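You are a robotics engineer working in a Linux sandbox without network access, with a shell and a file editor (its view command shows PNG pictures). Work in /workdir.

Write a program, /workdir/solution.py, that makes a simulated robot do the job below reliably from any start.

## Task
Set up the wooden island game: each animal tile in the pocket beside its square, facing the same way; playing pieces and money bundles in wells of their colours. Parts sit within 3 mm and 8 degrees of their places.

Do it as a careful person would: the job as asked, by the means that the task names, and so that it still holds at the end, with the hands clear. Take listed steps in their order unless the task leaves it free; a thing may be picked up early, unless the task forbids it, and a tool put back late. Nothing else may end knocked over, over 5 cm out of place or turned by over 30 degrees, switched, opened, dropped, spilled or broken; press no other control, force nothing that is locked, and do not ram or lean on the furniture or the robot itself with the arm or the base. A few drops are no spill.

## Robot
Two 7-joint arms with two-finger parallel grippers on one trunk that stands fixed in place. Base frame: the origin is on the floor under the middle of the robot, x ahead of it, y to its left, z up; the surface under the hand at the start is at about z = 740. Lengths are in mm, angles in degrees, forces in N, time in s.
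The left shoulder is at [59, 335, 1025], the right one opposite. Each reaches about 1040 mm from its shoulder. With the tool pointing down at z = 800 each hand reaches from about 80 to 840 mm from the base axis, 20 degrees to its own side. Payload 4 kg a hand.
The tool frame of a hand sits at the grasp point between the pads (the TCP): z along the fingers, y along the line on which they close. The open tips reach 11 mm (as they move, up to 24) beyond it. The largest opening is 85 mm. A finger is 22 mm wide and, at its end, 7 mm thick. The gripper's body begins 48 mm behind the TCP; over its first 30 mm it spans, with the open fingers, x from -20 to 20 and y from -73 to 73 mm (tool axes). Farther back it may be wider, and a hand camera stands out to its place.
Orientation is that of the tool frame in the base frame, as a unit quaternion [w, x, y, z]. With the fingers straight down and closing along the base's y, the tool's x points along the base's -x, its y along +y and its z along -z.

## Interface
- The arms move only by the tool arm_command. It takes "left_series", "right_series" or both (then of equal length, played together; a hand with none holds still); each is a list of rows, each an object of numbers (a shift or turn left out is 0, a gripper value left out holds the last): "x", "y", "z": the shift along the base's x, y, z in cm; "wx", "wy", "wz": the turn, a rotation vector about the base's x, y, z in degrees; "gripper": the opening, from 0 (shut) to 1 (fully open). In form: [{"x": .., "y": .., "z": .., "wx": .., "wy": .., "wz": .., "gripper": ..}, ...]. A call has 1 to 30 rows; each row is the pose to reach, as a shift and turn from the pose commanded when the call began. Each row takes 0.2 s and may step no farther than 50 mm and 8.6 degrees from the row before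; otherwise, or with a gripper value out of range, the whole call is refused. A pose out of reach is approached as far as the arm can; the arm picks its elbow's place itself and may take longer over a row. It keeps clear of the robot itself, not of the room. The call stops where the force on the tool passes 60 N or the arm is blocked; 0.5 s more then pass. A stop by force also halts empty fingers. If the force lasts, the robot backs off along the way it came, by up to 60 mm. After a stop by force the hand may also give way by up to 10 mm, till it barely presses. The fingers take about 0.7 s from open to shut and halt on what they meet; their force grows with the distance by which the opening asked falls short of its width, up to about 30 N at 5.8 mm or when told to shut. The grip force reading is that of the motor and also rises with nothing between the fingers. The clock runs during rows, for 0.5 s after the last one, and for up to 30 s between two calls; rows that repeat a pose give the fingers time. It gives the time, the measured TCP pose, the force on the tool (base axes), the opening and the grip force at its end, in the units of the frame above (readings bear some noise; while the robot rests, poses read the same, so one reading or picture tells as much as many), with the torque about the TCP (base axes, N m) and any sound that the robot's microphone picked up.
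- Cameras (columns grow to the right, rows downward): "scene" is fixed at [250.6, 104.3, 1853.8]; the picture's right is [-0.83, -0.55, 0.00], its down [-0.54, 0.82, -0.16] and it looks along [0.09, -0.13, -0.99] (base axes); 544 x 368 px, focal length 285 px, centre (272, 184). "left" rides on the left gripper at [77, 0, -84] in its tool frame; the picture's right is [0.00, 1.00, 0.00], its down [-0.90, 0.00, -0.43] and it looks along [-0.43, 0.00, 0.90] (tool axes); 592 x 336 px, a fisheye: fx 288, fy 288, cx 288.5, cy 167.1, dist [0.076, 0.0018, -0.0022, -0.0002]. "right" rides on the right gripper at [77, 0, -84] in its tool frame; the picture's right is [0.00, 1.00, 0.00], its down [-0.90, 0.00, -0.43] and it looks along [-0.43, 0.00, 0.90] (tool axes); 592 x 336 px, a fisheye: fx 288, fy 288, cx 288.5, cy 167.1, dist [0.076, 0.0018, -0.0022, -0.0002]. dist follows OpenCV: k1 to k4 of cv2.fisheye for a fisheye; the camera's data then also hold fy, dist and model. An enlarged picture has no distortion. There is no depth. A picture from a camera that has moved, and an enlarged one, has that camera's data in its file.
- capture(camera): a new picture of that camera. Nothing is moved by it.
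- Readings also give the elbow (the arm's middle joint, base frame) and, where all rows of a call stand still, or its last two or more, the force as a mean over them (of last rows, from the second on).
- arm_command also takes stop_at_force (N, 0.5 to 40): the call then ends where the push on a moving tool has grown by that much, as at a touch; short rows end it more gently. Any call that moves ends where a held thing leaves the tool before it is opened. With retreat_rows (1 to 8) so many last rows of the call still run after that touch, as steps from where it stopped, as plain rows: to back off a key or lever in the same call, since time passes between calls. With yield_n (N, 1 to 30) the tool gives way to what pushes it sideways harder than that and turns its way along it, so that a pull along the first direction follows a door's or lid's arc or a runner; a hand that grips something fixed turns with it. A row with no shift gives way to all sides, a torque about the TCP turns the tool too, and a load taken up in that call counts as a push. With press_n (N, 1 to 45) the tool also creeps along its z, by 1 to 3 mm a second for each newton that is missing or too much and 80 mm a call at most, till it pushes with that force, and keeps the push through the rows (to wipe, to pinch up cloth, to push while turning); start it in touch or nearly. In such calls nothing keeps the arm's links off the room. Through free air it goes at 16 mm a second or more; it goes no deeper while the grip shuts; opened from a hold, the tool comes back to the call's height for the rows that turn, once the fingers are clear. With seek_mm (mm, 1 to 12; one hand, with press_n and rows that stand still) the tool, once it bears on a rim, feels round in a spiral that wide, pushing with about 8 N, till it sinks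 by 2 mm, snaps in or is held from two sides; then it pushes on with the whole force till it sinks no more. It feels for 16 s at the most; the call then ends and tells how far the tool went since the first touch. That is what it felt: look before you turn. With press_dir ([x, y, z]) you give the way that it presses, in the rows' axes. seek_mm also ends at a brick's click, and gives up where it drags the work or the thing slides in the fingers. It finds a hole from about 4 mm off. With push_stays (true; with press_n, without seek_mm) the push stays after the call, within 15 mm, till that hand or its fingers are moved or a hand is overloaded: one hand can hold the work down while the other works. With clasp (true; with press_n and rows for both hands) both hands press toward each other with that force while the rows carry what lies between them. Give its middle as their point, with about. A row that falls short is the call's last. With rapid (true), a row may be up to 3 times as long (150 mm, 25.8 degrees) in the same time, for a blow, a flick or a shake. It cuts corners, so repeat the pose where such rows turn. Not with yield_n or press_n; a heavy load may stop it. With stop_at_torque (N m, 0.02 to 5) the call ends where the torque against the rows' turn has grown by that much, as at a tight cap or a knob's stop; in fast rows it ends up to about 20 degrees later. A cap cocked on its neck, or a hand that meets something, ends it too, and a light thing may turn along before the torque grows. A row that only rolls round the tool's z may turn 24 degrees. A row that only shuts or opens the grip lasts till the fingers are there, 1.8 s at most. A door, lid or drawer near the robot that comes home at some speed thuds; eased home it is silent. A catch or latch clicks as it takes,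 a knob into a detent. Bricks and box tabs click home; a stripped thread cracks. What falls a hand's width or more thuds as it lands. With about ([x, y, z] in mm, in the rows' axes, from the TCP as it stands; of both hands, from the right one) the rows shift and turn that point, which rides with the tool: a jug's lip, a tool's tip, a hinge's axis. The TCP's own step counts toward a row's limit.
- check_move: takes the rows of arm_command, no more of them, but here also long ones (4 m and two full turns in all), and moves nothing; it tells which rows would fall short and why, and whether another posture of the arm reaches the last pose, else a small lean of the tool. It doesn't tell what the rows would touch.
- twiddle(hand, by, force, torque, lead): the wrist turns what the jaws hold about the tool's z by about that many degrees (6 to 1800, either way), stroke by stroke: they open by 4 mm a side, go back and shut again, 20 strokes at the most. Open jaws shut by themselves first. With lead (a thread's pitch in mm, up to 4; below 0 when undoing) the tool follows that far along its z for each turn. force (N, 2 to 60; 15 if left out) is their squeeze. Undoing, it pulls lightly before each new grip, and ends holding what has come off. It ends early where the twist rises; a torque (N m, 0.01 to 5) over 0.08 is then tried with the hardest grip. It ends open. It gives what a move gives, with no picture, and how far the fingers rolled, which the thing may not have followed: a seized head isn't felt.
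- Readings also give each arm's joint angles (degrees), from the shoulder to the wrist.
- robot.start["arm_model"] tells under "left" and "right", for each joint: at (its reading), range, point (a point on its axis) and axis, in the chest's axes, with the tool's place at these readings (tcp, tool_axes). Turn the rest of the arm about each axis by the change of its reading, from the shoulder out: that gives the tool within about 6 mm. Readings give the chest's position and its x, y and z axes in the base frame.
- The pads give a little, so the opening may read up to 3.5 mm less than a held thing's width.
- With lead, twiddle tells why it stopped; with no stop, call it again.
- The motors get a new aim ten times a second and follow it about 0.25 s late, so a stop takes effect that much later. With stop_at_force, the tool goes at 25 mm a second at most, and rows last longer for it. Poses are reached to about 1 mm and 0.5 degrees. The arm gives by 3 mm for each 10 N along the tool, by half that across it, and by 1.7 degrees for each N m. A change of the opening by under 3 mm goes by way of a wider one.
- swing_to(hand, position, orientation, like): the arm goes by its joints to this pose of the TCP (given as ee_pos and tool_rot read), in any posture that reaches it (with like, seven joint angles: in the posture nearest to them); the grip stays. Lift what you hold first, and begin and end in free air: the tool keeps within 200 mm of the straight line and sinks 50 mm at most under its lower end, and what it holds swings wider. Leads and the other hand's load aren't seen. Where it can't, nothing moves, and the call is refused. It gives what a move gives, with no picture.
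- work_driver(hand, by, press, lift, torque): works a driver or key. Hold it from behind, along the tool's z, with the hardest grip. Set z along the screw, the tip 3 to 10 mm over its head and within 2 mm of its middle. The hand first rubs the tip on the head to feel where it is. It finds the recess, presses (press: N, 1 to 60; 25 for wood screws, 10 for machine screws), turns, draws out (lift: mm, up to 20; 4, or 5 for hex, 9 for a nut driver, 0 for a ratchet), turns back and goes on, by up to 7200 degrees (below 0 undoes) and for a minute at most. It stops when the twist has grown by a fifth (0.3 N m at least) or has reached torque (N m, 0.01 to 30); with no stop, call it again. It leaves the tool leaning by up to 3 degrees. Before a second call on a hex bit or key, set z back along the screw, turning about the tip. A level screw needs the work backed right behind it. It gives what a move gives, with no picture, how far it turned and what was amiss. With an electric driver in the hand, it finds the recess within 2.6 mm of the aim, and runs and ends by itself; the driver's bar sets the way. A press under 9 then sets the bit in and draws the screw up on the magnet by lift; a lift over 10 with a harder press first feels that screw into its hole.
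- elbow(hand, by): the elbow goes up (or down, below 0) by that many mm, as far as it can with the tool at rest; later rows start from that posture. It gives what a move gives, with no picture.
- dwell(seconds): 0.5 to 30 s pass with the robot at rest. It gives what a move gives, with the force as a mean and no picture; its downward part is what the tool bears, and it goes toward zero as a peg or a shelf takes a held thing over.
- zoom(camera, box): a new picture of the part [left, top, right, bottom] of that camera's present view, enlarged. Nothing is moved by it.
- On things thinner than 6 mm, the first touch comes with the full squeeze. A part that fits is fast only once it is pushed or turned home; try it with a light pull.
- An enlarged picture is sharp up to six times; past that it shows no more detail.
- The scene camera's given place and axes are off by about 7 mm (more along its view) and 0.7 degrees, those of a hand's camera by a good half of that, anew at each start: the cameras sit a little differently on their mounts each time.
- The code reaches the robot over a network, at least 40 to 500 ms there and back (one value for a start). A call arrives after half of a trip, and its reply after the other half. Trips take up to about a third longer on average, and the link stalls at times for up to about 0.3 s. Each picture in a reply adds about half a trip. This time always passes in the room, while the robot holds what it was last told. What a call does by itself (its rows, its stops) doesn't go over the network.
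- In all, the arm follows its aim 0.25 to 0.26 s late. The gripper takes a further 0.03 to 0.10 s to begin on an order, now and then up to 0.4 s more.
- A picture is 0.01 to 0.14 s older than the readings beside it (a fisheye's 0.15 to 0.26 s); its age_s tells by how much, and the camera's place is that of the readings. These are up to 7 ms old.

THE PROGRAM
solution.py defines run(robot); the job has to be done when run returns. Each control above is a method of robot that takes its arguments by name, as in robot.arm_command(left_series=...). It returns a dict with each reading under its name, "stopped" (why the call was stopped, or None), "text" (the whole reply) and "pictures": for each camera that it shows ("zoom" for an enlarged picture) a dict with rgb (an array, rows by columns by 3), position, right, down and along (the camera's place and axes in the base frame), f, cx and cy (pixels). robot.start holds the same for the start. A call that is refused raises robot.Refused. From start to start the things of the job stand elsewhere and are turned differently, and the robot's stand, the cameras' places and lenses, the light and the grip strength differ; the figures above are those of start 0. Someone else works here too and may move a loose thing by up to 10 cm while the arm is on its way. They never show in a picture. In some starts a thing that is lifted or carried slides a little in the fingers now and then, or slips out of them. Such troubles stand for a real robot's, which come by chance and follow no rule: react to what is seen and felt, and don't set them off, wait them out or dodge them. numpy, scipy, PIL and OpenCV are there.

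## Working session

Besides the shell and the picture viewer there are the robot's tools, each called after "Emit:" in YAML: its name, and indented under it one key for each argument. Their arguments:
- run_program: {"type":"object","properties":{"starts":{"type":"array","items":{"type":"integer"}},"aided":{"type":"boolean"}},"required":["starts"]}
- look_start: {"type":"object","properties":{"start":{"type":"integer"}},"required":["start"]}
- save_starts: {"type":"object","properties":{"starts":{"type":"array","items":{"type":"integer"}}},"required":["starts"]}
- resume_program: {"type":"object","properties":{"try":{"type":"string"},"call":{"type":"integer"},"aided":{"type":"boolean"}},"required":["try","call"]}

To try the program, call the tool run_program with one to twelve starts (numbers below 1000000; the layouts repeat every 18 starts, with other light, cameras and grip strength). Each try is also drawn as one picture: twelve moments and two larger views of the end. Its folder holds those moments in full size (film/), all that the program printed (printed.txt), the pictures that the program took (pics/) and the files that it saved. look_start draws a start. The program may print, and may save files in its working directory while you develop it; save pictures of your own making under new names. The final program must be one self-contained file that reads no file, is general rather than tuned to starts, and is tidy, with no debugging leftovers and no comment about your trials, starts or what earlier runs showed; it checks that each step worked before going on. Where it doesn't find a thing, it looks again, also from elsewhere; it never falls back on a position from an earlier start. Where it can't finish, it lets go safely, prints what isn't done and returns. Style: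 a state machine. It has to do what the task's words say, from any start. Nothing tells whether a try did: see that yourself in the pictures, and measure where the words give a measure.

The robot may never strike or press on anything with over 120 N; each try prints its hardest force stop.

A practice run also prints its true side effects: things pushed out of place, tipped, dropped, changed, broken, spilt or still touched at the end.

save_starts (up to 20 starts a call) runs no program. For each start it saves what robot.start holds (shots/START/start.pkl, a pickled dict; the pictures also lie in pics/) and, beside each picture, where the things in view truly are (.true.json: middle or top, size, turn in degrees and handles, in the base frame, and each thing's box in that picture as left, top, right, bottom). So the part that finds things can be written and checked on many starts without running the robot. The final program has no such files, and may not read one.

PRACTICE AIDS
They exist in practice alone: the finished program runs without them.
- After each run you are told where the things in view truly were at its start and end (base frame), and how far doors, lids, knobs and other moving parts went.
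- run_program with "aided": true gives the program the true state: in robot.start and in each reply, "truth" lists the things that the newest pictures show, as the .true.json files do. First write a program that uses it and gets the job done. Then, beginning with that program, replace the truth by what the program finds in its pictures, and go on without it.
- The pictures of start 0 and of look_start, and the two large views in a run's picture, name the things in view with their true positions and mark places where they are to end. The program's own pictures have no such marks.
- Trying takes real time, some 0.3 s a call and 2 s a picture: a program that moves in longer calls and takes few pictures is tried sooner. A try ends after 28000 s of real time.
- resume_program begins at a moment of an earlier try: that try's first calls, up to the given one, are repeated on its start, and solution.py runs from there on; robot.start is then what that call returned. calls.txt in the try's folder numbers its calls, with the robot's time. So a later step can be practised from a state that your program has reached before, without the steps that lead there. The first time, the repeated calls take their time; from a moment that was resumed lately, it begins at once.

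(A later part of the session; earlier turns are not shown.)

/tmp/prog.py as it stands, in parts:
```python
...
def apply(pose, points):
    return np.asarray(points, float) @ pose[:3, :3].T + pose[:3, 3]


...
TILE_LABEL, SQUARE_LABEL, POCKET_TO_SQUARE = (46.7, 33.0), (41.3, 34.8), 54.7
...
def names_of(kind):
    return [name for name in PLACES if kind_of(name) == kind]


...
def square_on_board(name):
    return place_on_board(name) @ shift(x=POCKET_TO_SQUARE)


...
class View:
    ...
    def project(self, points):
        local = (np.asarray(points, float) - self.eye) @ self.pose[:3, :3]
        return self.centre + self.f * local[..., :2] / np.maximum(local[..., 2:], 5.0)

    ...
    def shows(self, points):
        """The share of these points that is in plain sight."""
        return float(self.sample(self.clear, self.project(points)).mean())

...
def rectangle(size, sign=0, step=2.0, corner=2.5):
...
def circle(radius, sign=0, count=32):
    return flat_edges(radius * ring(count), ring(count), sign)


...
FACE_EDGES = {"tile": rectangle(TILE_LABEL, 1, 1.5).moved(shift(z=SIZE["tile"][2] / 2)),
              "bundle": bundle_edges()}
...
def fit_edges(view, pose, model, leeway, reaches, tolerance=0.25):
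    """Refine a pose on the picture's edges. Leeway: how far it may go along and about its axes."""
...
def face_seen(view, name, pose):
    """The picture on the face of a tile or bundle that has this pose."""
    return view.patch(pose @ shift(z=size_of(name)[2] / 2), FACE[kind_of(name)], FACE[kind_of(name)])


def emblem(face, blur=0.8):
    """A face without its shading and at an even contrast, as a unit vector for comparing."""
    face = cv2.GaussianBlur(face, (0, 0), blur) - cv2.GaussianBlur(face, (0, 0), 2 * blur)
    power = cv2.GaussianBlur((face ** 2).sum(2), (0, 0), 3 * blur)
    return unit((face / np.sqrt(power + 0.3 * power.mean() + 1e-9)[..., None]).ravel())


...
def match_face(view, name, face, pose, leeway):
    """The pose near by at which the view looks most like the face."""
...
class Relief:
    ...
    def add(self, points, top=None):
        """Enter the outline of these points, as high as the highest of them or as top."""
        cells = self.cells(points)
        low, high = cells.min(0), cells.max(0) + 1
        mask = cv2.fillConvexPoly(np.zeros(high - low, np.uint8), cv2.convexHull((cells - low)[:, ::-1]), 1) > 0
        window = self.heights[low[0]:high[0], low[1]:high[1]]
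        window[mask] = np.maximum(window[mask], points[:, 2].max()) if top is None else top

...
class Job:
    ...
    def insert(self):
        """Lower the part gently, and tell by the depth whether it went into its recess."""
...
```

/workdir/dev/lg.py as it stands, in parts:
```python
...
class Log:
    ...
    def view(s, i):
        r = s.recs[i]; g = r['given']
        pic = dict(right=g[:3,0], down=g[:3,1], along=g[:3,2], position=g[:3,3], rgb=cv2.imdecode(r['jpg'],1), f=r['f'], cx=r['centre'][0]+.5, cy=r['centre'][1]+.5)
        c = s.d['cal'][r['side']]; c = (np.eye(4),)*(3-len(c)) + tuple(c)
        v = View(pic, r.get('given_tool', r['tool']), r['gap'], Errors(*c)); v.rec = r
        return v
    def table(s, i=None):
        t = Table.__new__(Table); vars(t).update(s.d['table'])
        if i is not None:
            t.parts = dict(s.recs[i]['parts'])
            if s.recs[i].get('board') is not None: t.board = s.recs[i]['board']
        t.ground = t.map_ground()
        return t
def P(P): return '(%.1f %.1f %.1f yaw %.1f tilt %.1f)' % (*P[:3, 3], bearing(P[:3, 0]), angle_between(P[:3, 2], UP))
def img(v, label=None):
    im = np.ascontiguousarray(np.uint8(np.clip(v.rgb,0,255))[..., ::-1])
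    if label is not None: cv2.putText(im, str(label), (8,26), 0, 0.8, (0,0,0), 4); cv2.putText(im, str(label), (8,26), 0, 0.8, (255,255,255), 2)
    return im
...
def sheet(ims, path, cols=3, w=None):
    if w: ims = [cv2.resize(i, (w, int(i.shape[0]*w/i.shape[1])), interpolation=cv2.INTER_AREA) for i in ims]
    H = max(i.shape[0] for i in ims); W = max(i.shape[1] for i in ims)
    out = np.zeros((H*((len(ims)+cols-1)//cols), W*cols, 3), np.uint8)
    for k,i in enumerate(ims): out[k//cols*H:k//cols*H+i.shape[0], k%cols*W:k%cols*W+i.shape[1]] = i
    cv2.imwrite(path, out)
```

View /workdir/pics/s1.png

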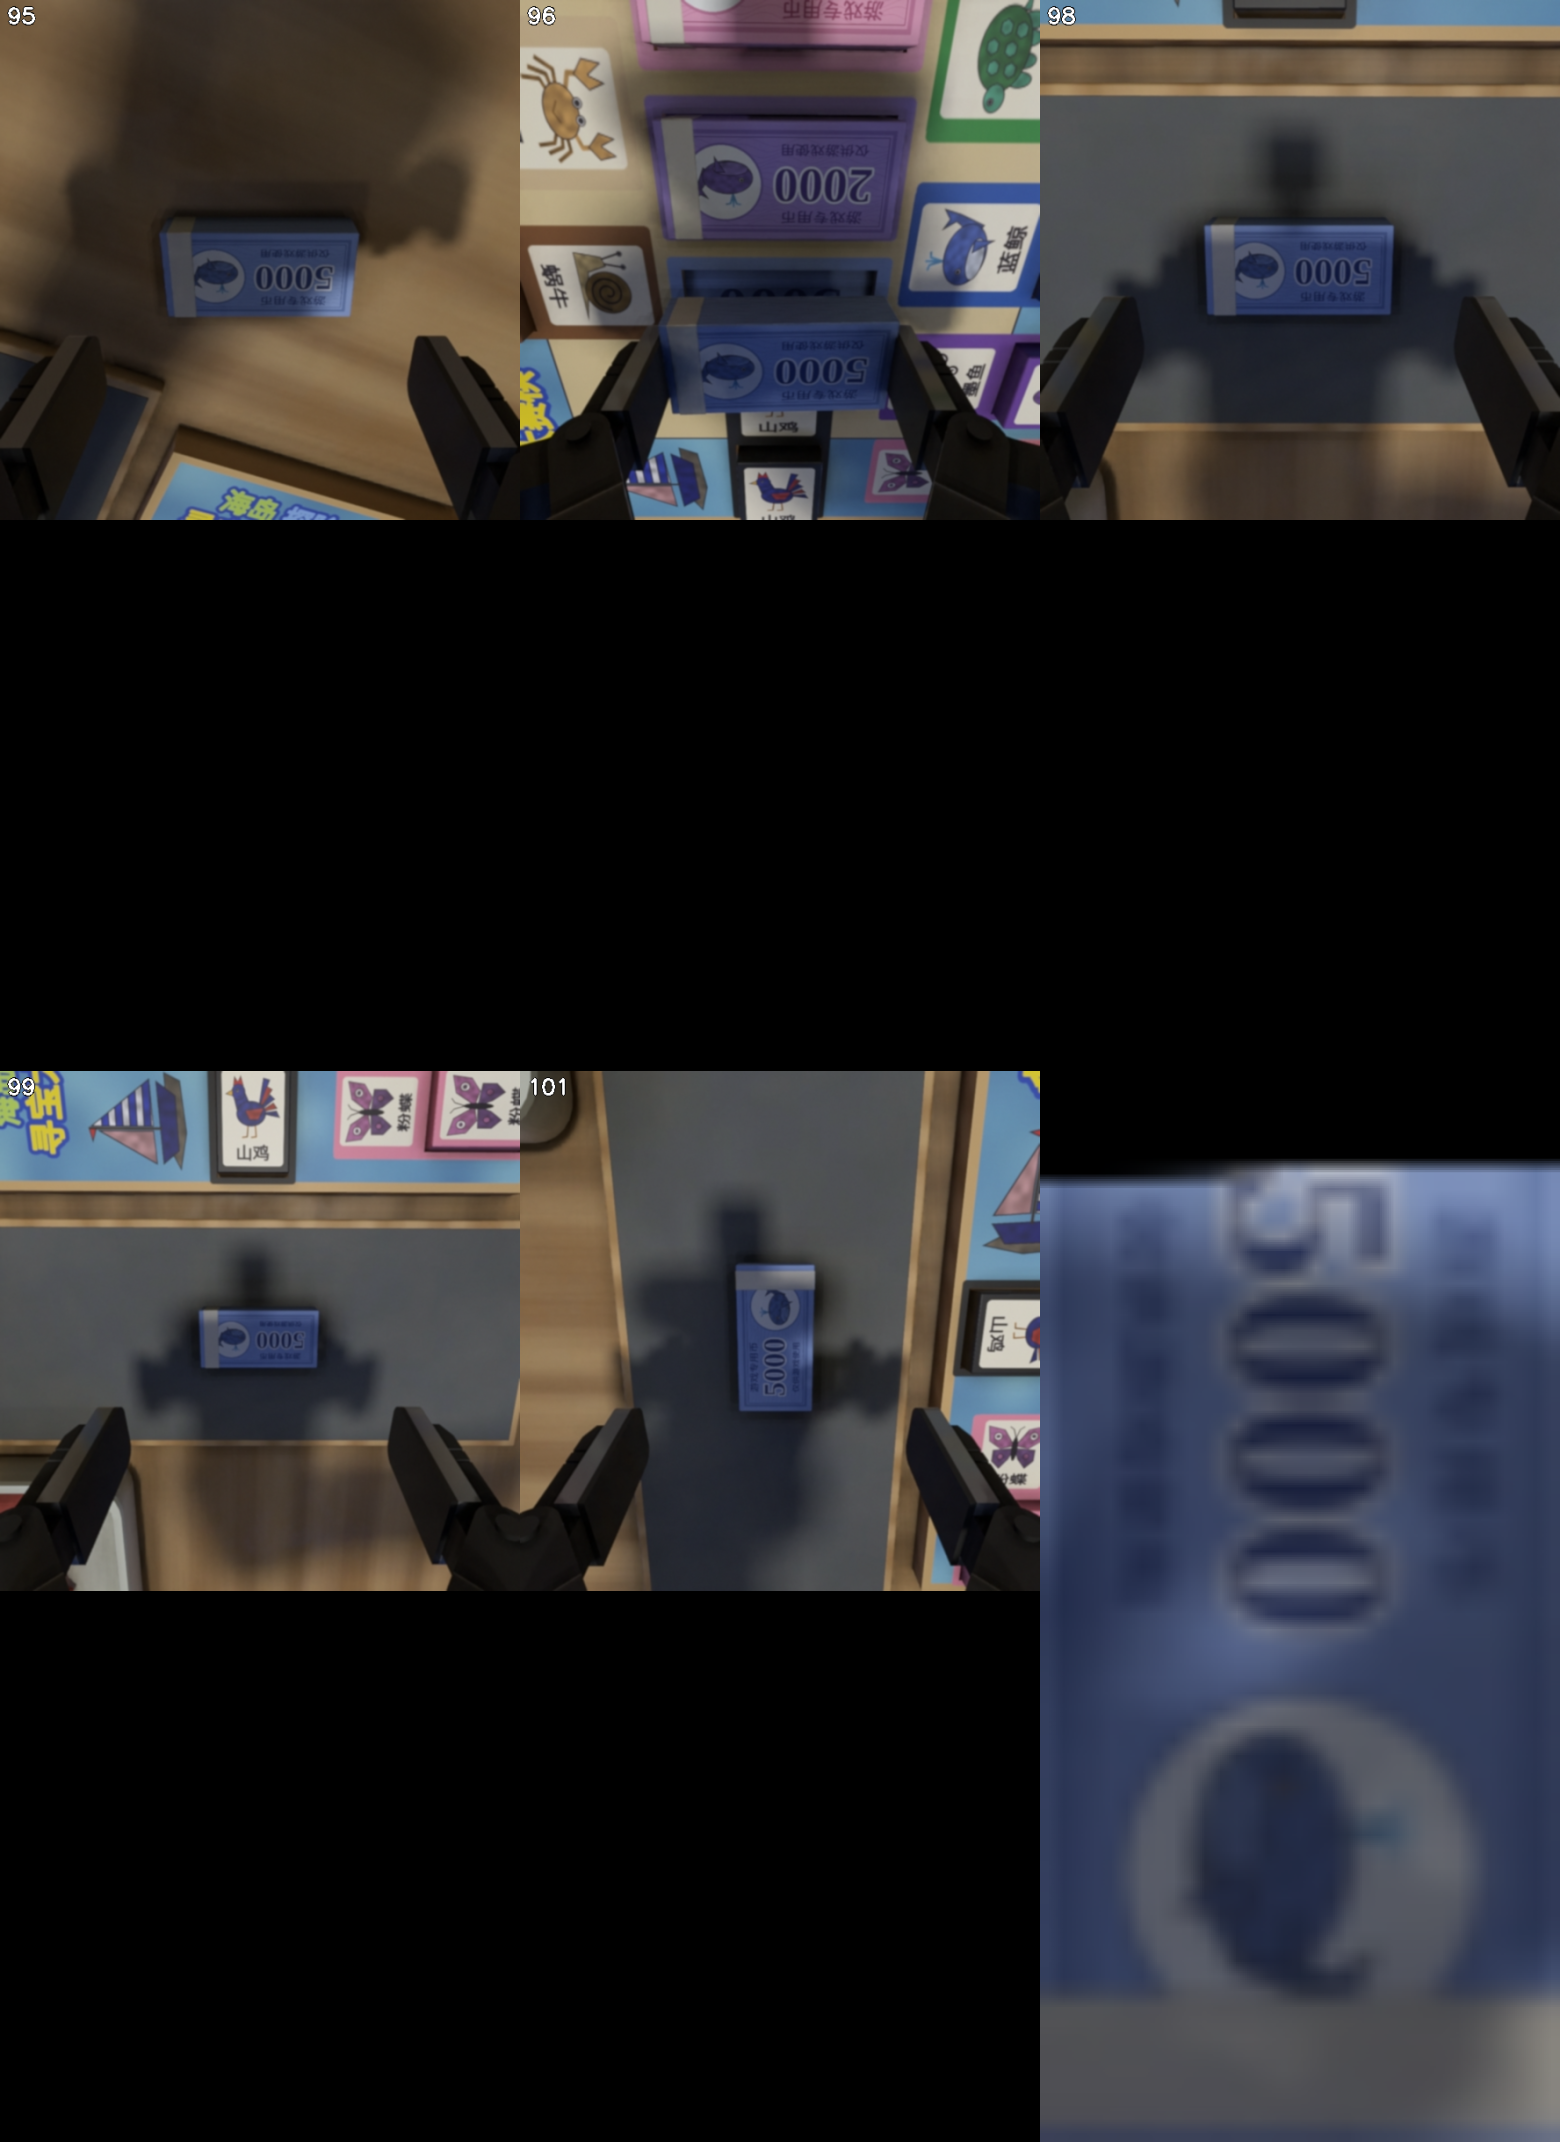

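```bash
cd /workdir; awk '$1>=837 && $1<=951' runs/011_start8/printed.txt | grep -v "swing" | cut -c1-150; echo; awk '$1>=995 && $1<=1021' runs/011_start8/printed.txt | grep -v "swing" | cut -c1-150
```

```text
 837.0    view 75 left f 417 j [-34.0 41.8 -16.9 68.0 -13.8 64.2 77.2]
 837.0 SEARCH blue playing piece try 3 #402 real 1465
 852.1    view 76 left f 417 j [5.6 -3.0 -4.2 133.0 32.9 41.8 -83.0]
 852.1    found pink money bundle (502.3 405.7 757.0 yaw 63.4 tilt 0.0) 1.00 1.00 
 852.1    found blue playing piece (697.2 470.7 748.5 yaw 26.0 tilt 89.6) 0.65 0.94 err [13.2 1.7 -11.5]
 852.1 APPROACH blue playing piece try 3 #405 real 1481
 852.1    plan left head -0 pitch 90 [-17.6 0.0 -10.0] w 18.0 gap 31.0 cost 2.1 RELAY (410.0 -150.0 758.0 yaw 99.7 tilt 90.0) 0.8s
 862.5    rows 3 True  off [0.1 -0.2 -0.2] gap 85.3 F [-0.2 0.3 0.1]
 863.6    view 77 left f 499 j [-19.8 58.2 -17.8 56.1 16.3 67.5 -6.1]
 863.6    found blue playing piece (684.3 468.5 760.5 yaw 0.0 tilt 0.0) 0.60 1.00 err [0.3 -0.5 0.5]
 863.6    plan left head 30 pitch 15 [-2.3 -1.3 9.9] w 18.0 gap 31.0 cost 2.5 final 1.1s
 863.6 GRIP blue playing piece try 3 #409 real 1497
 868.9    rows 7 True  off [-0.0 -0.1 0.6] gap 30.9 F [0.4 -0.1 -0.1]
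 872.1    rows 13 True guard off [0.1 -0.2 -0.3] gap 30.9 F [0.1 0.8 0.5]
 873.3    rows 1 True  off [-0.0 -0.2 -0.2] gap 18.1 F [0.6 0.2 -0.1]
 873.3 CARRY blue playing piece try 3 #412 real 1503
 877.8    STOP #414 arm_command stopped in row 19 (left hand): the held thing left the tool; the commanded pose is now the measured one
 877.8    rows 23 False  off [50.6 67.4 35.8] gap 9.5 F [1.2 -0.1 0.5]
 877.8 RECOVER blue playing piece try 3 #414 real 1510
 878.6    rows 1 True  off [0.7 2.1 0.5] gap 9.5 F [0.2 0.4 0.1]
 880.0    rows 1 True  off [0.8 2.0 -0.2] gap 85.0 F [-0.5 -0.2 0.3]
 880.0 FIND_AGAIN blue playing piece try 3 #416 real 1511
 881.9    rows 6 True  off [0.9 2.3 -0.5] gap 85.0 F [-0.3 -0.3 -0.4]
 883.0    view 78 left f 422 j [58.3 26.6 -0.8 106.0 16.8 48.3 -100.5]
 883.0    found green turtle tile (288.1 111.6 760.0 yaw 0.1 tilt 0.2) 0.96 1.00 err [0.1 -0.4 2.0]
 883.0    found grey heron tile (412.4 -64.4 759.6 yaw 89.9 tilt 0.1) 0.94 1.00 err [-0.6 0.6 1.6]
 883.0    found orange carp tile (288.3 50.3 760.1 yaw 0.1 tilt 0.2) 0.94 1.00 err [0.3 0.3 2.1]
 883.0    found blue playing piece (406.2 153.1 764.5 yaw 10.7 tilt 90.1) 0.77 0.51 err [0.2 -2.9 4.5]
 883.0 APPROACH blue playing piece try 4 #419 real 1521
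 883.0    plan right head 0 pitch 65 [-19.0 -0.0 1.2] w 18.0 gap 31.0 cost 6.0 RELAY (410.0 400.0 769.5 yaw 90.0 tilt 0.0) 6.6s
 891.4    rows 1 True  off [1.5 2.0 -0.4] gap 85.0 F [0.6 -1.4 0.3]
 904.3    rows 3 True  off [0.2 -1.1 0.5] gap 85.2 F [0.7 0.3 0.3]
 905.4    view 79 right f 460 j [56.5 45.3 -15.9 87.3 48.3 48.9 80.0]
 905.4    found brown snail tile (535.2 189.7 759.4 yaw -179.9 tilt 0.3) 0.94 1.00 err [-2.8 -0.3 1.4]
 905.4    found beige crab tile (538.0 127.9 758.6 yaw -179.6 tilt 0.6) 0.91 1.00 err [-0.0 -0.1 0.6]
 905.4    found blue playing piece (401.3 155.5 764.3 yaw -150.5 tilt 89.4) 0.78 1.00 err [-4.7 -0.5 4.3]
 905.4    plan right head -0 pitch 65 [-19.0 0.1 1.2] w 18.0 gap 31.0 cost 6.8 RELAY (610.0 0.0 760.5 yaw 120.0 tilt 0.0) 1.7s
 905.4 GRIP blue playing piece try 4 #425 real 1553
 911.5    rows 4 True  off [0.4 -0.5 1.1] gap 31.0 F [-0.3 -0.8 0.6]
 914.9    rows 14 True guard off [0.0 0.4 -0.2] gap 31.0 F [0.1 -0.1 0.0]
 915.9    rows 2 True guard off [-0.1 -0.3 -0.1] gap 31.0 F [0.0 -1.0 0.6]
 917.3    rows 1 True  off [-0.0 1.6 2.7] gap 11.6 F [-0.8 -0.1 4.1]
 918.4    rows 1 True  off [0.4 0.1 -0.3] gap 30.8 F [0.8 -0.3 -0.3]
 919.6    rows 3 True  off [-0.1 0.0 0.6] gap 30.8 F [-0.2 -0.6 0.6]
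 919.6 APPROACH blue playing piece try 5 #431 real 1565
 919.6    plan right head -0 pitch 65 [-19.0 0.1 1.2] w 18.0 gap 31.0 cost 6.1 RELAY (410.0 400.0 769.5 yaw 90.0 tilt 0.0) 4.5s
 926.8    rows 6 True  off [0.1 -0.0 0.1] gap 84.9 F [0.4 0.5 0.2]
 927.8    view 80 right f 460 j [56.2 45.5 -17.0 87.0 48.2 49.1 81.5]
 927.8    found brown snail tile (535.0 189.7 759.5 yaw -180.0 tilt 0.1) 0.94 1.00 err [-3.0 -0.3 1.5]
 927.8    found beige crab tile (537.8 127.9 758.7 yaw -179.5 tilt 0.9) 0.90 1.00 err [-0.2 -0.1 0.7]
 927.8    found blue playing piece (402.6 156.7 764.3 yaw 176.0 tilt 86.7) 0.76 1.00 err [-4.4 -0.3 4.3]
 927.8    plan right head 0 pitch 65 [-19.0 -0.1 1.2] w 18.0 gap 31.0 cost 7.9 RELAY (610.0 0.0 760.5 yaw 120.0 tilt 0.0) 1.6s
 927.8 GRIP blue playing piece try 5 #434 real 1583
 934.4    rows 4 True  off [0.0 0.8 -0.0] gap 30.8 F [0.0 0.8 0.7]
 937.6    rows 13 True guard off [0.2 0.2 -0.1] gap 30.8 F [-0.7 -1.0 0.4]
 939.1    rows 1 True  off [0.4 0.2 0.2] gap 16.6 F [0.3 0.6 0.6]
 939.1 CARRY blue playing piece try 5 #437 real 1594
 944.1    rows 21 True  off [-1.1 0.0 -1.0] gap 16.6 F [-1.0 0.7 0.5]
 944.1 ALIGN blue playing piece try 5 #439 real 1603
 945.1    view 81 right f 416 j [-2.7 92.3 -48.0 27.1 -10.4 91.9 113.0]
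 945.1    track blue playing piece (609.0 -0.1 779.9 yaw 120.1 tilt 0.2) [-0.1 -0.1 -0.0 -0.0 0.0 0.0] 0.68 1.00 err [2.0 -2.1 4.9]
 945.1 SET_DOWN blue playing piece try 5 #441 real 1608
 946.5    rows 2 True  off [0.2 0.1 0.5] gap 16.6 F [-0.4 -0.7 0.5]
 948.0    rows 21 False guard off [0.8 0.5 18.9] gap 16.6 F [0.6 -0.7 0.9]
 948.0 RELEASE blue playing piece try 4.5 #443 real 1613
 948.9    rows 1 True  off [-0.7 -0.1 -0.1] gap 24.5 F [-0.6 0.0 -0.6]
 950.5    rows 5 True  off [0.1 -0.8 0.3] gap 24.5 F [-0.2 -0.3 -0.1]
 950.5 APPROACH red beetle tile try 6 #445 real 1616
 950.5    plan NONE 0.4s
 950.5 FIND_AGAIN red beetle tile try 6 #445 real 1616

 998.8    rows 28 True  off [0.4 0.1 0.2] gap 71.9 F [0.0 0.2 -0.1]
 998.8 ALIGN green money bundle try 1 #465 real 1677
 999.9    view 85 right f 416 j [16.6 58.4 -55.3 90.3 53.3 61.2 2.9]
 999.9    track green money bundle (413.5 37.5 780.0 yaw -0.6 tilt 1.3) [-0.0 -1.2 -0.2 -0.9 0.9 -0.6] 0.89 0.71 
 999.9    track green money bundle (413.5 37.5 780.0 yaw -0.6 tilt 1.3) [-0.0 -1.2 -0.2 -0.9 0.9 -0.6] 0.89 0.71 
 999.9    boardfit (413.1 119.9 756.3 yaw -0.0 tilt 0.0) 0.95 0.94 245
 999.9 INSERT green money bundle try 1 #467 real 1682
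1003.6    rows 16 False guard off [0.1 0.3 8.3] gap 71.9 F [1.1 -0.5 0.3]
1005.0    rows 4 True  off [-0.1 0.2 0.6] gap 71.9 F [-0.1 -0.6 -0.4]
1005.0    MISS green money bundle [0.1 0.3 2.3 -0.2 0.3 -0.1]
1005.0 ALIGN green money bundle try 1 #470 real 1691
1006.1    view 86 right f 416 j [17.3 57.3 -52.8 91.7 52.4 57.8 3.5]
1006.1    track green money bundle (412.9 39.1 774.6 yaw 0.1 tilt 0.2) [-0.1 -0.4 -0.6 -0.0 -0.2 0.2] 0.89 0.71 
1006.1    track green money bundle (412.9 39.1 774.6 yaw 0.1 tilt 0.2) [-0.1 -0.4 -0.6 -0.0 -0.2 0.2] 0.89 0.71 
1006.1    boardfit (413.0 120.0 756.0 yaw -0.0 tilt 0.0) 0.95 0.94 243
1006.1 INSERT green money bundle try 1 #472 real 1696
1009.9    rows 16 False guard off [0.5 0.6 8.9] gap 71.9 F [0.7 1.0 0.3]
1011.3    rows 4 True  off [-0.6 -0.7 -0.1] gap 71.9 F [-0.6 0.7 -0.3]
1011.3    MISS green money bundle [0.5 1.4 2.9 -0.2 0.2 0.1]
1011.3 ALIGN green money bundle try 1 #475 real 1705
1012.4    view 87 right f 416 j [18.3 56.2 -50.5 91.6 50.3 56.5 4.9]
1012.4    track green money bundle (413.0 40.0 774.8 yaw 0.0 tilt 0.2) [0.2 0.3 0.2 0.0 0.0 -0.0] 0.90 0.71 
1012.4    track green money bundle (413.0 40.0 774.8 yaw 0.0 tilt 0.2) [0.2 0.3 0.2 0.0 0.0 -0.0] 0.90 0.71 
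1012.4    boardfit (413.1 120.0 755.9 yaw 0.0 tilt 0.0) 0.95 0.94 242
1012.4 INSERT green money bundle try 1 #477 real 1709
1016.6    rows 16 False guard off [-0.2 -0.1 6.3] gap 71.9 F [-0.6 0.0 1.1]
1016.6    IN green money bundle [-0.2 -0.9 0.3 -0.1 0.3 0.0]
1016.6 RELEASE green money bundle try 1 #479 real 1716
1017.5    rows 1 True  off [-0.1 -0.1 0.1] gap 78.0 F [-0.4 0.1 0.3]
1018.7    rows 3 True  off [0.6 0.4 0.7] gap 78.0 F [0.0 -0.2 -0.5]
1018.7 INSPECT green money bundle try 1 #481 real 1719
1020.1    rows 4 True  off [0.3 -0.2 0.3] gap 84.9 F [0.1 -0.3 0.4]
```

```bash
cd /workdir; grep -v "rows\|swing\|boardfit\|found\|view\|RELEASE\|INSPECT\|INSERT\|ALIGN\|CARRY\|GRIP\|  SEATED\|track\|  IN \|cal \[" runs/011_start15/printed.txt | cut -c1-150 | awk '/moth|green playing|red playing|NOT|STOP|MISS|TEXT|END|SEARCH|NONE|RELAY|CHECK/'
```

```text
 292.2    MISS brown snail tile [-0.9 0.1 2.9 -0.2 0.3 0.2]
 397.8    CHECK right hand would fall short: row 26, 27, 28, 29 (row 26: joint 7 at its end (1 is at the shoulder); short by 4.0 mm and 79.0 degrees; 
 506.0    CHECK right hand would fall short: row 13, 14, 15, 16, 17 (row 13: joint 7 at its end (1 is at the shoulder); short by 6.0 mm and 42.0 degre
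 527.6 APPROACH pink moth tile try 1 #254 real 943
 559.4 SET_ASIDE pink moth tile try 1 #268 real 998
 559.4    plan left head 0 pitch -15 [2.2 0.0 22.8] w 40.0 gap 53.0 cost 2.4 RELAY (335.0 325.0 755.3 yaw 0.2 tilt 0.0) 0.3s
 565.0 SET_DOWN pink moth tile try 1 #272 real 1008
 571.5 APPROACH pink moth tile try 1.5 #276 real 1018
 585.6 FIND_AGAIN pink moth tile try 1.5 #282 real 1042
 603.8 APPROACH pink moth tile try 2.5 #288 real 1071
 623.7 FIND_AGAIN pink moth tile try 2.5 #294 real 1104
 645.5 APPROACH pink moth tile try 3.5 #300 real 1131
 668.4 FIND_AGAIN pink moth tile try 3.5 #306 real 1158
 729.7 APPROACH pink moth tile try 4.5 #331 real 1233
 745.5 FIND_AGAIN pink moth tile try 4.5 #337 real 1255
 825.6    plan left head 240 pitch 0 [0.0 -0.0 7.9] w 18.0 gap 31.0 cost 0.7 RELAY (410.0 -250.0 769.3 yaw 0.0 tilt 0.0) 0.9s
 868.8 APPROACH green playing piece try 1 #399 real 1452
 868.8    plan right head 179 pitch -90 [-17.6 0.2 -10.0] w 18.0 gap 31.0 cost 1.6 RELAY (610.0 0.0 748.8 yaw 0.5 tilt 90.0) 1.2s
 884.9    plan right head 180 pitch -90 [-17.6 -0.0 -10.0] w 18.0 gap 31.0 cost 0.8 RELAY (610.0 0.0 748.8 yaw -177.5 tilt 90.0) 0.8s
 901.7 SET_DOWN green playing piece try 1 #413 real 1493
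 909.9 APPROACH green playing piece try 1.5 #417 real 1502
 909.9    plan NONE 0.4s
 909.9 FIND_AGAIN green playing piece try 4 #417 real 1502
 955.4 APPROACH red playing piece try 1 #440 real 1561
 997.1 APPROACH pink moth tile try 5.5 #461 real 1616
1034.3    MISS pink moth tile [0.1 -0.2 4.2 0.0 -0.2 -0.1]
1040.5    MISS pink moth tile [0.8 -0.2 4.8 0.0 0.0 0.1]
1048.6    MISS pink moth tile [-0.8 -0.1 4.0 -0.2 0.2 -0.1]
1054.8    MISS pink moth tile [0.7 0.8 5.0 -0.2 0.1 -0.2]
1061.2    MISS pink moth tile [0.3 0.4 4.8 -0.1 -0.0 -0.2]
1067.4    MISS pink moth tile [0.2 -0.1 4.9 0.0 -0.1 0.2]
1073.6    MISS pink moth tile [-0.3 0.0 4.6 -0.1 0.1 -0.2]
1079.7    MISS pink moth tile [-0.1 -0.9 4.7 -0.0 0.3 -0.1]
1085.9    MISS pink moth tile [0.5 -2.0 4.6 0.1 -0.0 0.0]
1093.3    MISS pink moth tile [-1.2 -1.0 4.5 -0.1 0.1 -0.2]
1093.3 SET_ASIDE pink moth tile try 5.5 #523 real 1796
1093.3    plan left head 270 pitch -15 [0.0 -1.6 20.5] w 54.0 gap 67.0 cost 2.5 RELAY (410.0 325.0 755.3 yaw 0.2 tilt 0.0) 0.1s
1097.5 SET_DOWN pink moth tile try 5.5 #527 real 1805
1104.1 APPROACH pink moth tile try 6.0 #531 real 1813
1108.8 FIND_AGAIN pink moth tile try 6.0 #534 real 1825
1155.0 APPROACH green playing piece try 5 #558 real 1889
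1155.0    plan right head -0 pitch 65 [-19.0 0.1 1.2] w 18.0 gap 31.0 cost 5.1 RELAY (485.0 300.0 769.3 yaw 60.0 tilt 0.0) 5.5s
1175.4    plan right head -0 pitch 65 [-19.0 0.0 1.2] w 18.0 gap 31.0 cost 6.0 RELAY (485.0 300.0 769.3 yaw 60.0 tilt 0.0) 6.3s
1200.4 SET_DOWN green playing piece try 5 #572 real 1953
1244.3    MISS blue money bundle [0.5 -0.2 2.8 -0.3 0.1 0.0]
1327.1 APPROACH green playing piece try 5.5 #641 real 2128
1369.9 APPROACH pink moth tile try 7.0 #662 real 2183
1387.4 FIND_AGAIN pink moth tile try 7.0 #668 real 2212
1401.8 APPROACH pink moth tile try 8.0 #674 real 2228
1432.1 FIND_AGAIN pink moth tile try 8.0 #687 real 2272
1435.9 REVIEW pink moth tile try 8.0 #690 real 2281
1514.7 FINISH pink moth tile try 8.0 #738 real 2384
Not done: the pink moth tile was not seen in its place.
1520.1 END done 19 tries {'pink moth tile': 8.0, 'blue playing piece': 1.5, 'green playing piece': 5.5} real 2389
```

```bash
cd /workdir; awk '($1>=527 && $1<=625) || ($1>=997 && $1<=1048)' runs/011_start15/printed.txt | grep -v "swing\|rows" | cut -c1-150 | grep -v "found [^p]"
```

```text
 527.6    view 44 right f 564 j [45.7 60.1 -27.5 56.4 25.3 68.3 110.1]
 527.6    boardfit (413.9 20.1 755.3 yaw 0.3 tilt 0.0) 1.00 0.99 86
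 527.6    SEATED black hen tile err [-0.0 0.1 0.3]
 527.6 APPROACH pink moth tile try 1 #254 real 943
 527.6    plan left head 0 pitch -15 [2.2 0.0 22.8] w 40.0 gap 53.0 cost 3.2 final 1.8s
 542.1    view 45 left f 489 j [-18.6 37.3 -20.0 102.8 15.0 58.1 -5.4]
 542.1    found pink moth tile (423.4 371.3 756.2 yaw -3.5 tilt 5.1) 0.83 1.00 err [-1.6 0.3 1.2]
 542.1    plan left head 0 pitch -15 [2.2 0.0 22.8] w 40.0 gap 53.0 cost 2.4 final 2.4s
 542.1 GRIP pink moth tile try 1 #260 real 975
 554.4 CARRY pink moth tile try 1 #264 real 985
 558.3 ALIGN pink moth tile try 1 #266 real 991
 559.4    view 46 left f 418 j [7.3 32.3 -21.5 125.6 7.8 37.9 -33.9]
 559.4    track pink moth tile NONE
 559.4    track pink moth tile NONE
 559.4 SET_ASIDE pink moth tile try 1 #268 real 998
 559.4    plan left head 0 pitch -15 [2.2 0.0 22.8] w 40.0 gap 53.0 cost 2.4 RELAY (335.0 325.0 755.3 yaw 0.2 tilt 0.0) 0.3s
 559.4 CARRY pink moth tile try 1 #268 real 998
 563.9 ALIGN pink moth tile try 1 #270 real 1004
 565.0    view 47 left f 417 j [-12.7 33.6 -18.6 122.2 14.1 41.7 -16.3]
 565.0    track pink moth tile (336.0 324.6 776.1 yaw 0.2 tilt 5.0) [1.2 -0.6 -0.6 0.4 -4.9 -0.0] 0.63 0.85 err [0.0 -0.4 0.1]
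 565.0    track pink moth tile (336.0 324.6 776.1 yaw 0.2 tilt 5.0) [1.2 -0.6 -0.6 0.4 -4.9 -0.0] 0.63 0.85 err [0.0 -0.4 0.1]
 565.0 SET_DOWN pink moth tile try 1 #272 real 1008
 569.1 RELEASE pink moth tile try 0.5 #274 real 1015
 571.5 APPROACH pink moth tile try 1.5 #276 real 1018
 571.5    plan right head 0 pitch 15 [-2.2 0.0 22.8] w 40.0 gap 53.0 cost 3.0 final 2.0s
 585.6    view 48 right f 538 j [68.6 65.4 -17.2 39.2 31.2 74.8 -83.2]
 585.6    track pink moth tile NONE
 585.6 FIND_AGAIN pink moth tile try 1.5 #282 real 1042
 603.8    view 49 left f 424 j [5.8 6.3 -6.9 137.8 20.6 30.2 -70.2]
 603.8    found pink moth tile (335.5 325.4 756.4 yaw 0.3 tilt 0.5) 0.70 1.00 err [-0.5 0.4 1.4]
 603.8 APPROACH pink moth tile try 2.5 #288 real 1071
 603.8    plan right head 90 pitch 15 [-0.0 -1.6 20.5] w 54.0 gap 67.0 cost 3.1 final 1.5s
 623.7    view 50 right f 531 j [55.5 58.1 -21.8 57.6 15.4 53.2 17.4]
 623.7    track pink moth tile NONE
 623.7 FIND_AGAIN pink moth tile try 2.5 #294 real 1104
 997.1    view 78 right f 630 j [25.8 23.4 -15.5 122.2 10.4 35.6 41.3]
 997.1    boardfit (412.1 20.7 755.4 yaw 0.3 tilt 0.0) 0.99 0.97 183
 997.1    SEATED red playing piece err [0.9 -0.7 0.3]
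 997.1 APPROACH pink moth tile try 5.5 #461 real 1616
 997.1    plan left head 270 pitch -15 [0.0 -1.6 20.5] w 54.0 gap 67.0 cost 3.0 final 2.0s
1010.8    view 79 left f 496 j [-1.2 23.4 -18.5 128.8 27.6 39.3 49.1]
1010.8    found pink moth tile (335.6 325.1 755.7 yaw 0.2 tilt 0.2) 0.74 1.00 err [-0.4 0.1 0.7]
1010.8    plan left head 270 pitch -15 [0.0 -1.6 20.5] w 54.0 gap 67.0 cost 2.5 final 0.7s
1010.8 GRIP pink moth tile try 5.5 #467 real 1638
1024.1 CARRY pink moth tile try 5.5 #471 real 1650
1026.9 ALIGN pink moth tile try 5.5 #473 real 1655
1028.1    view 80 left f 416 j [30.7 30.3 -16.1 130.3 32.6 36.0 15.3]
1028.1    track pink moth tile (286.3 197.6 778.2 yaw 0.5 tilt 0.2) [-1.7 -0.7 -0.1 -0.2 0.2 0.4] 0.79 0.80 err [-1.7 -0.4 0.2]
1028.1    track pink moth tile (286.3 197.6 778.2 yaw 0.5 tilt 0.2) [-1.7 -0.7 -0.1 -0.2 0.2 0.4] 0.79 0.80 err [-1.7 -0.4 0.2]
1028.1    boardfit (413.8 20.7 755.6 yaw 0.2 tilt 0.0) 0.97 0.88 60
1028.1 INSERT pink moth tile try 5.5 #475 real 1660
1034.3    MISS pink moth tile [0.1 -0.2 4.2 0.0 -0.2 -0.1]
1034.3 ALIGN pink moth tile try 5.5 #478 real 1670
1035.4    view 81 left f 415 j [31.6 31.0 -15.3 130.4 33.8 35.1 14.4]
1035.4    track pink moth tile (287.7 197.6 773.7 yaw -0.4 tilt 0.7) [-0.7 0.0 0.0 0.2 -0.5 -0.6] 0.74 0.80 err [-2.3 -0.4 -0.3]
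1035.4    track pink moth tile (287.7 197.6 773.7 yaw -0.4 tilt 0.7) [-0.7 0.0 0.0 0.2 -0.5 -0.6] 0.74 0.80 err [-2.3 -0.4 -0.3]
1035.4    boardfit (413.9 20.4 755.6 yaw 0.2 tilt 0.0) 0.98 0.90 59
1035.4 INSERT pink moth tile try 5.5 #480 real 1675
1040.5    MISS pink moth tile [0.8 -0.2 4.8 0.0 0.0 0.1]
1040.5 ALIGN pink moth tile try 5.5 #483 real 1685
1041.7    view 82 left f 414 j [30.2 31.2 -16.0 129.6 32.6 35.8 15.8]
1041.7    track pink moth tile (289.7 196.9 773.9 yaw 0.7 tilt 0.3) [0.8 -0.1 -0.0 -0.1 0.2 0.3] 0.80 0.80 err [-2.3 -1.1 -0.1]
1041.7    track pink moth tile (289.7 196.9 773.9 yaw 0.7 tilt 0.3) [0.8 -0.1 -0.0 -0.1 0.2 0.3] 0.80 0.80 err [-2.3 -1.1 -0.1]
1041.7    boardfit (413.7 20.6 755.5 yaw 0.3 tilt 0.0) 0.98 0.88 60
1041.7 INSERT pink moth tile try 5.5 #485 real 1691
```

```bash
cd /workdir; cat > dev/p4.py <<'EOF'
import sys; sys.path.insert(0,'/workdir/dev')
from lg import *
L=Log('runs/011_start15')
ims=[img(L.view(i),i) for i in (46,48,81)]
sheet(ims,'/tmp/a.png',3,520)
T=L.table(95)
fs=[]
for n in names_of('tile'):
    f=T.faces[n]
    fs.append(cv2.resize(np.uint8(np.clip(np.exp(f+4.6)-6,0,255))[...,::-1],None,fx=4,fy=4))
a=cv2.imread('/tmp/a.png'); b=np.hstack(fs)
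out=np.zeros((a.shape[0]+b.shape[0],max(a.shape[1],b.shape[1]),3),np.uint8); out[:a.shape[0],:a.shape[1]]=a; out[a.shape[0]:,:b.shape[1]]=b
cv2.imwrite('pics/s1.png',out)
n=next(i for i,r in enumerate(L.recs) if r['board'] is not None)
views=[L.view(i) for i in range(n)]
outline = rectangle(np.add(SQUARE_LABEL, 4), step=6).points
for name in names_of('tile'):
    print(name,[i for i,v in enumerate(views) if v.shows(apply(T.board@square_on_board(name),outline))>0.999])
EOF
python3 dev/p4.py; grep "cal \[" runs/011_start15/printed.txt
```

```text
orange carp tile [3, 7, 8, 12]
green turtle tile [3, 7, 8, 9, 10, 11, 12, 13]
blue whale tile [3, 7, 8, 9, 11, 13]
purple squid tile [7, 9, 10]
pink moth tile [4, 7]
grey heron tile [3, 11, 12, 13]
black hen tile [7, 8, 10]
yellow fish tile [3, 11, 12]
teal starfish tile [3, 9, 11, 12, 13]
red beetle tile [3, 7, 8, 9, 11, 12, 13]
beige crab tile [3, 7, 8, 9, 10, 11, 12, 13]
brown snail tile [7, 8, 9, 10, 11, 12]
  80.5    cal [4.4 4.9 -0.3 -0.4 0.1 0.1] (412.8 19.8 756.2 yaw 0.3 tilt 0.0) 0.24
 114.1    cal [-3.3 -0.0 2.6 0.2 0.2 -0.6] (412.6 20.6 755.5 yaw 0.3 tilt 0.0) 0.25
 114.1    cal [4.4 4.9 -0.3 -0.4 0.1 0.1] (412.8 19.8 756.2 yaw 0.3 tilt 0.0) 0.24
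 114.1    cal [-3.3 -0.0 2.6 0.2 0.2 -0.6] (412.6 20.6 755.5 yaw 0.3 tilt 0.0) 0.25
```

View /workdir/pics/s1.png

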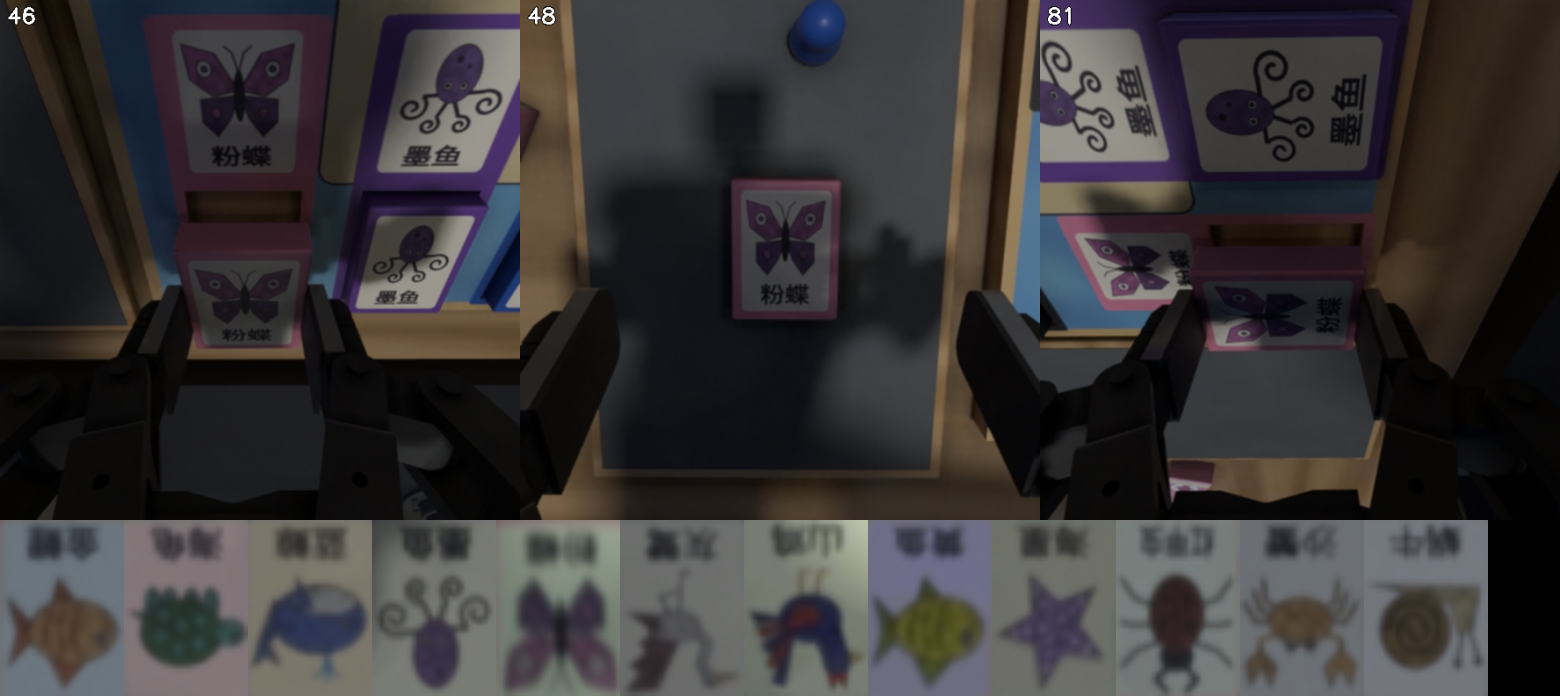

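```bash
cd /workdir; cat > dev/p5.py <<'EOF'
import sys; sys.path.insert(0,'/workdir/dev')
from lg import *
L=Log('runs/011_start15')
name='pink moth tile'
ims=[]
for i in (46,48,81,82):
    v=L.view(i); T=L.table(i); r=v.rec
    guess = v.tool@r['held'] if r['held'] is not None else T.parts[name]
    pose=match_face(v,name,T.faces[name],guess,(5,5,5,8,8,8))
    fit=fit_edges(v,pose,FACE_EDGES['tile'],(5,5,5,5,5,5),(1.2,.8,.5))
    lik=lambda p: float(emblem(face_seen(v,name,p))@emblem(T.faces[name]))
    print(i,P(guess),P(pose),lik(pose),P(fit.pose),fit.support,fit.seen,lik(fit.pose),r['truth'][name]['centre'])
    im=np.uint8(np.clip(v.rgb*2.5,0,255))[...,::-1].copy()
    S=3
    im=cv2.resize(im,None,fx=S,fy=S,interpolation=cv2.INTER_CUBIC)
    for p in v.project(apply(fit.pose,FACE_EDGES['tile'].points)): cv2.circle(im,tuple(np.int32((p+.5)*S-.5).tolist()),2,(0,255,0),-1)
    c=np.int32(v.project(fit.pose[:3,3])*S)
    ims.append(im[max(c[1]-330,0):c[1]+270,max(c[0]-380,0):c[0]+380])
sheet(ims,'pics/s1.png',2)
EOF
python3 dev/p5.py
```

```text
46 (286.9 197.7 779.4 yaw 0.2 tilt 0.1) (287.5 196.9 779.5 yaw 0.0 tilt 5.1) 0.8957891464233398 (288.4 197.5 779.0 yaw 0.1 tilt 5.0) 1.0 0.8775510204081632 0.5998554825782776 [288.0, 197.0, 779.0]
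48 (335.7 324.6 755.6 yaw 0.3 tilt 0.1) (335.5 324.7 757.9 yaw 0.2 tilt 1.9) 0.9300097823143005 (336.1 325.2 755.4 yaw 0.2 tilt 0.6) 1.0 1.0 0.616034746170044 [336.0, 325.0, 755.0]
81 (288.3 197.6 773.7 yaw 0.2 tilt 0.2) (288.4 197.1 773.7 yaw 0.0 tilt 1.0) 0.8880763053894043 (287.7 197.6 773.6 yaw -0.3 tilt 0.7) 0.7435897435897436 0.7959183673469388 0.7387346029281616 [290.0, 198.0, 774.0]
82 (289.0 197.0 774.0 yaw 0.4 tilt 0.1) (289.4 196.5 773.9 yaw 1.1 tilt 0.9) 0.8900446891784668 (289.7 196.9 773.9 yaw 0.7 tilt 0.3) 0.782051282051282 0.7959183673469388 0.7987753748893738 [292.0, 198.0, 774.0]
```

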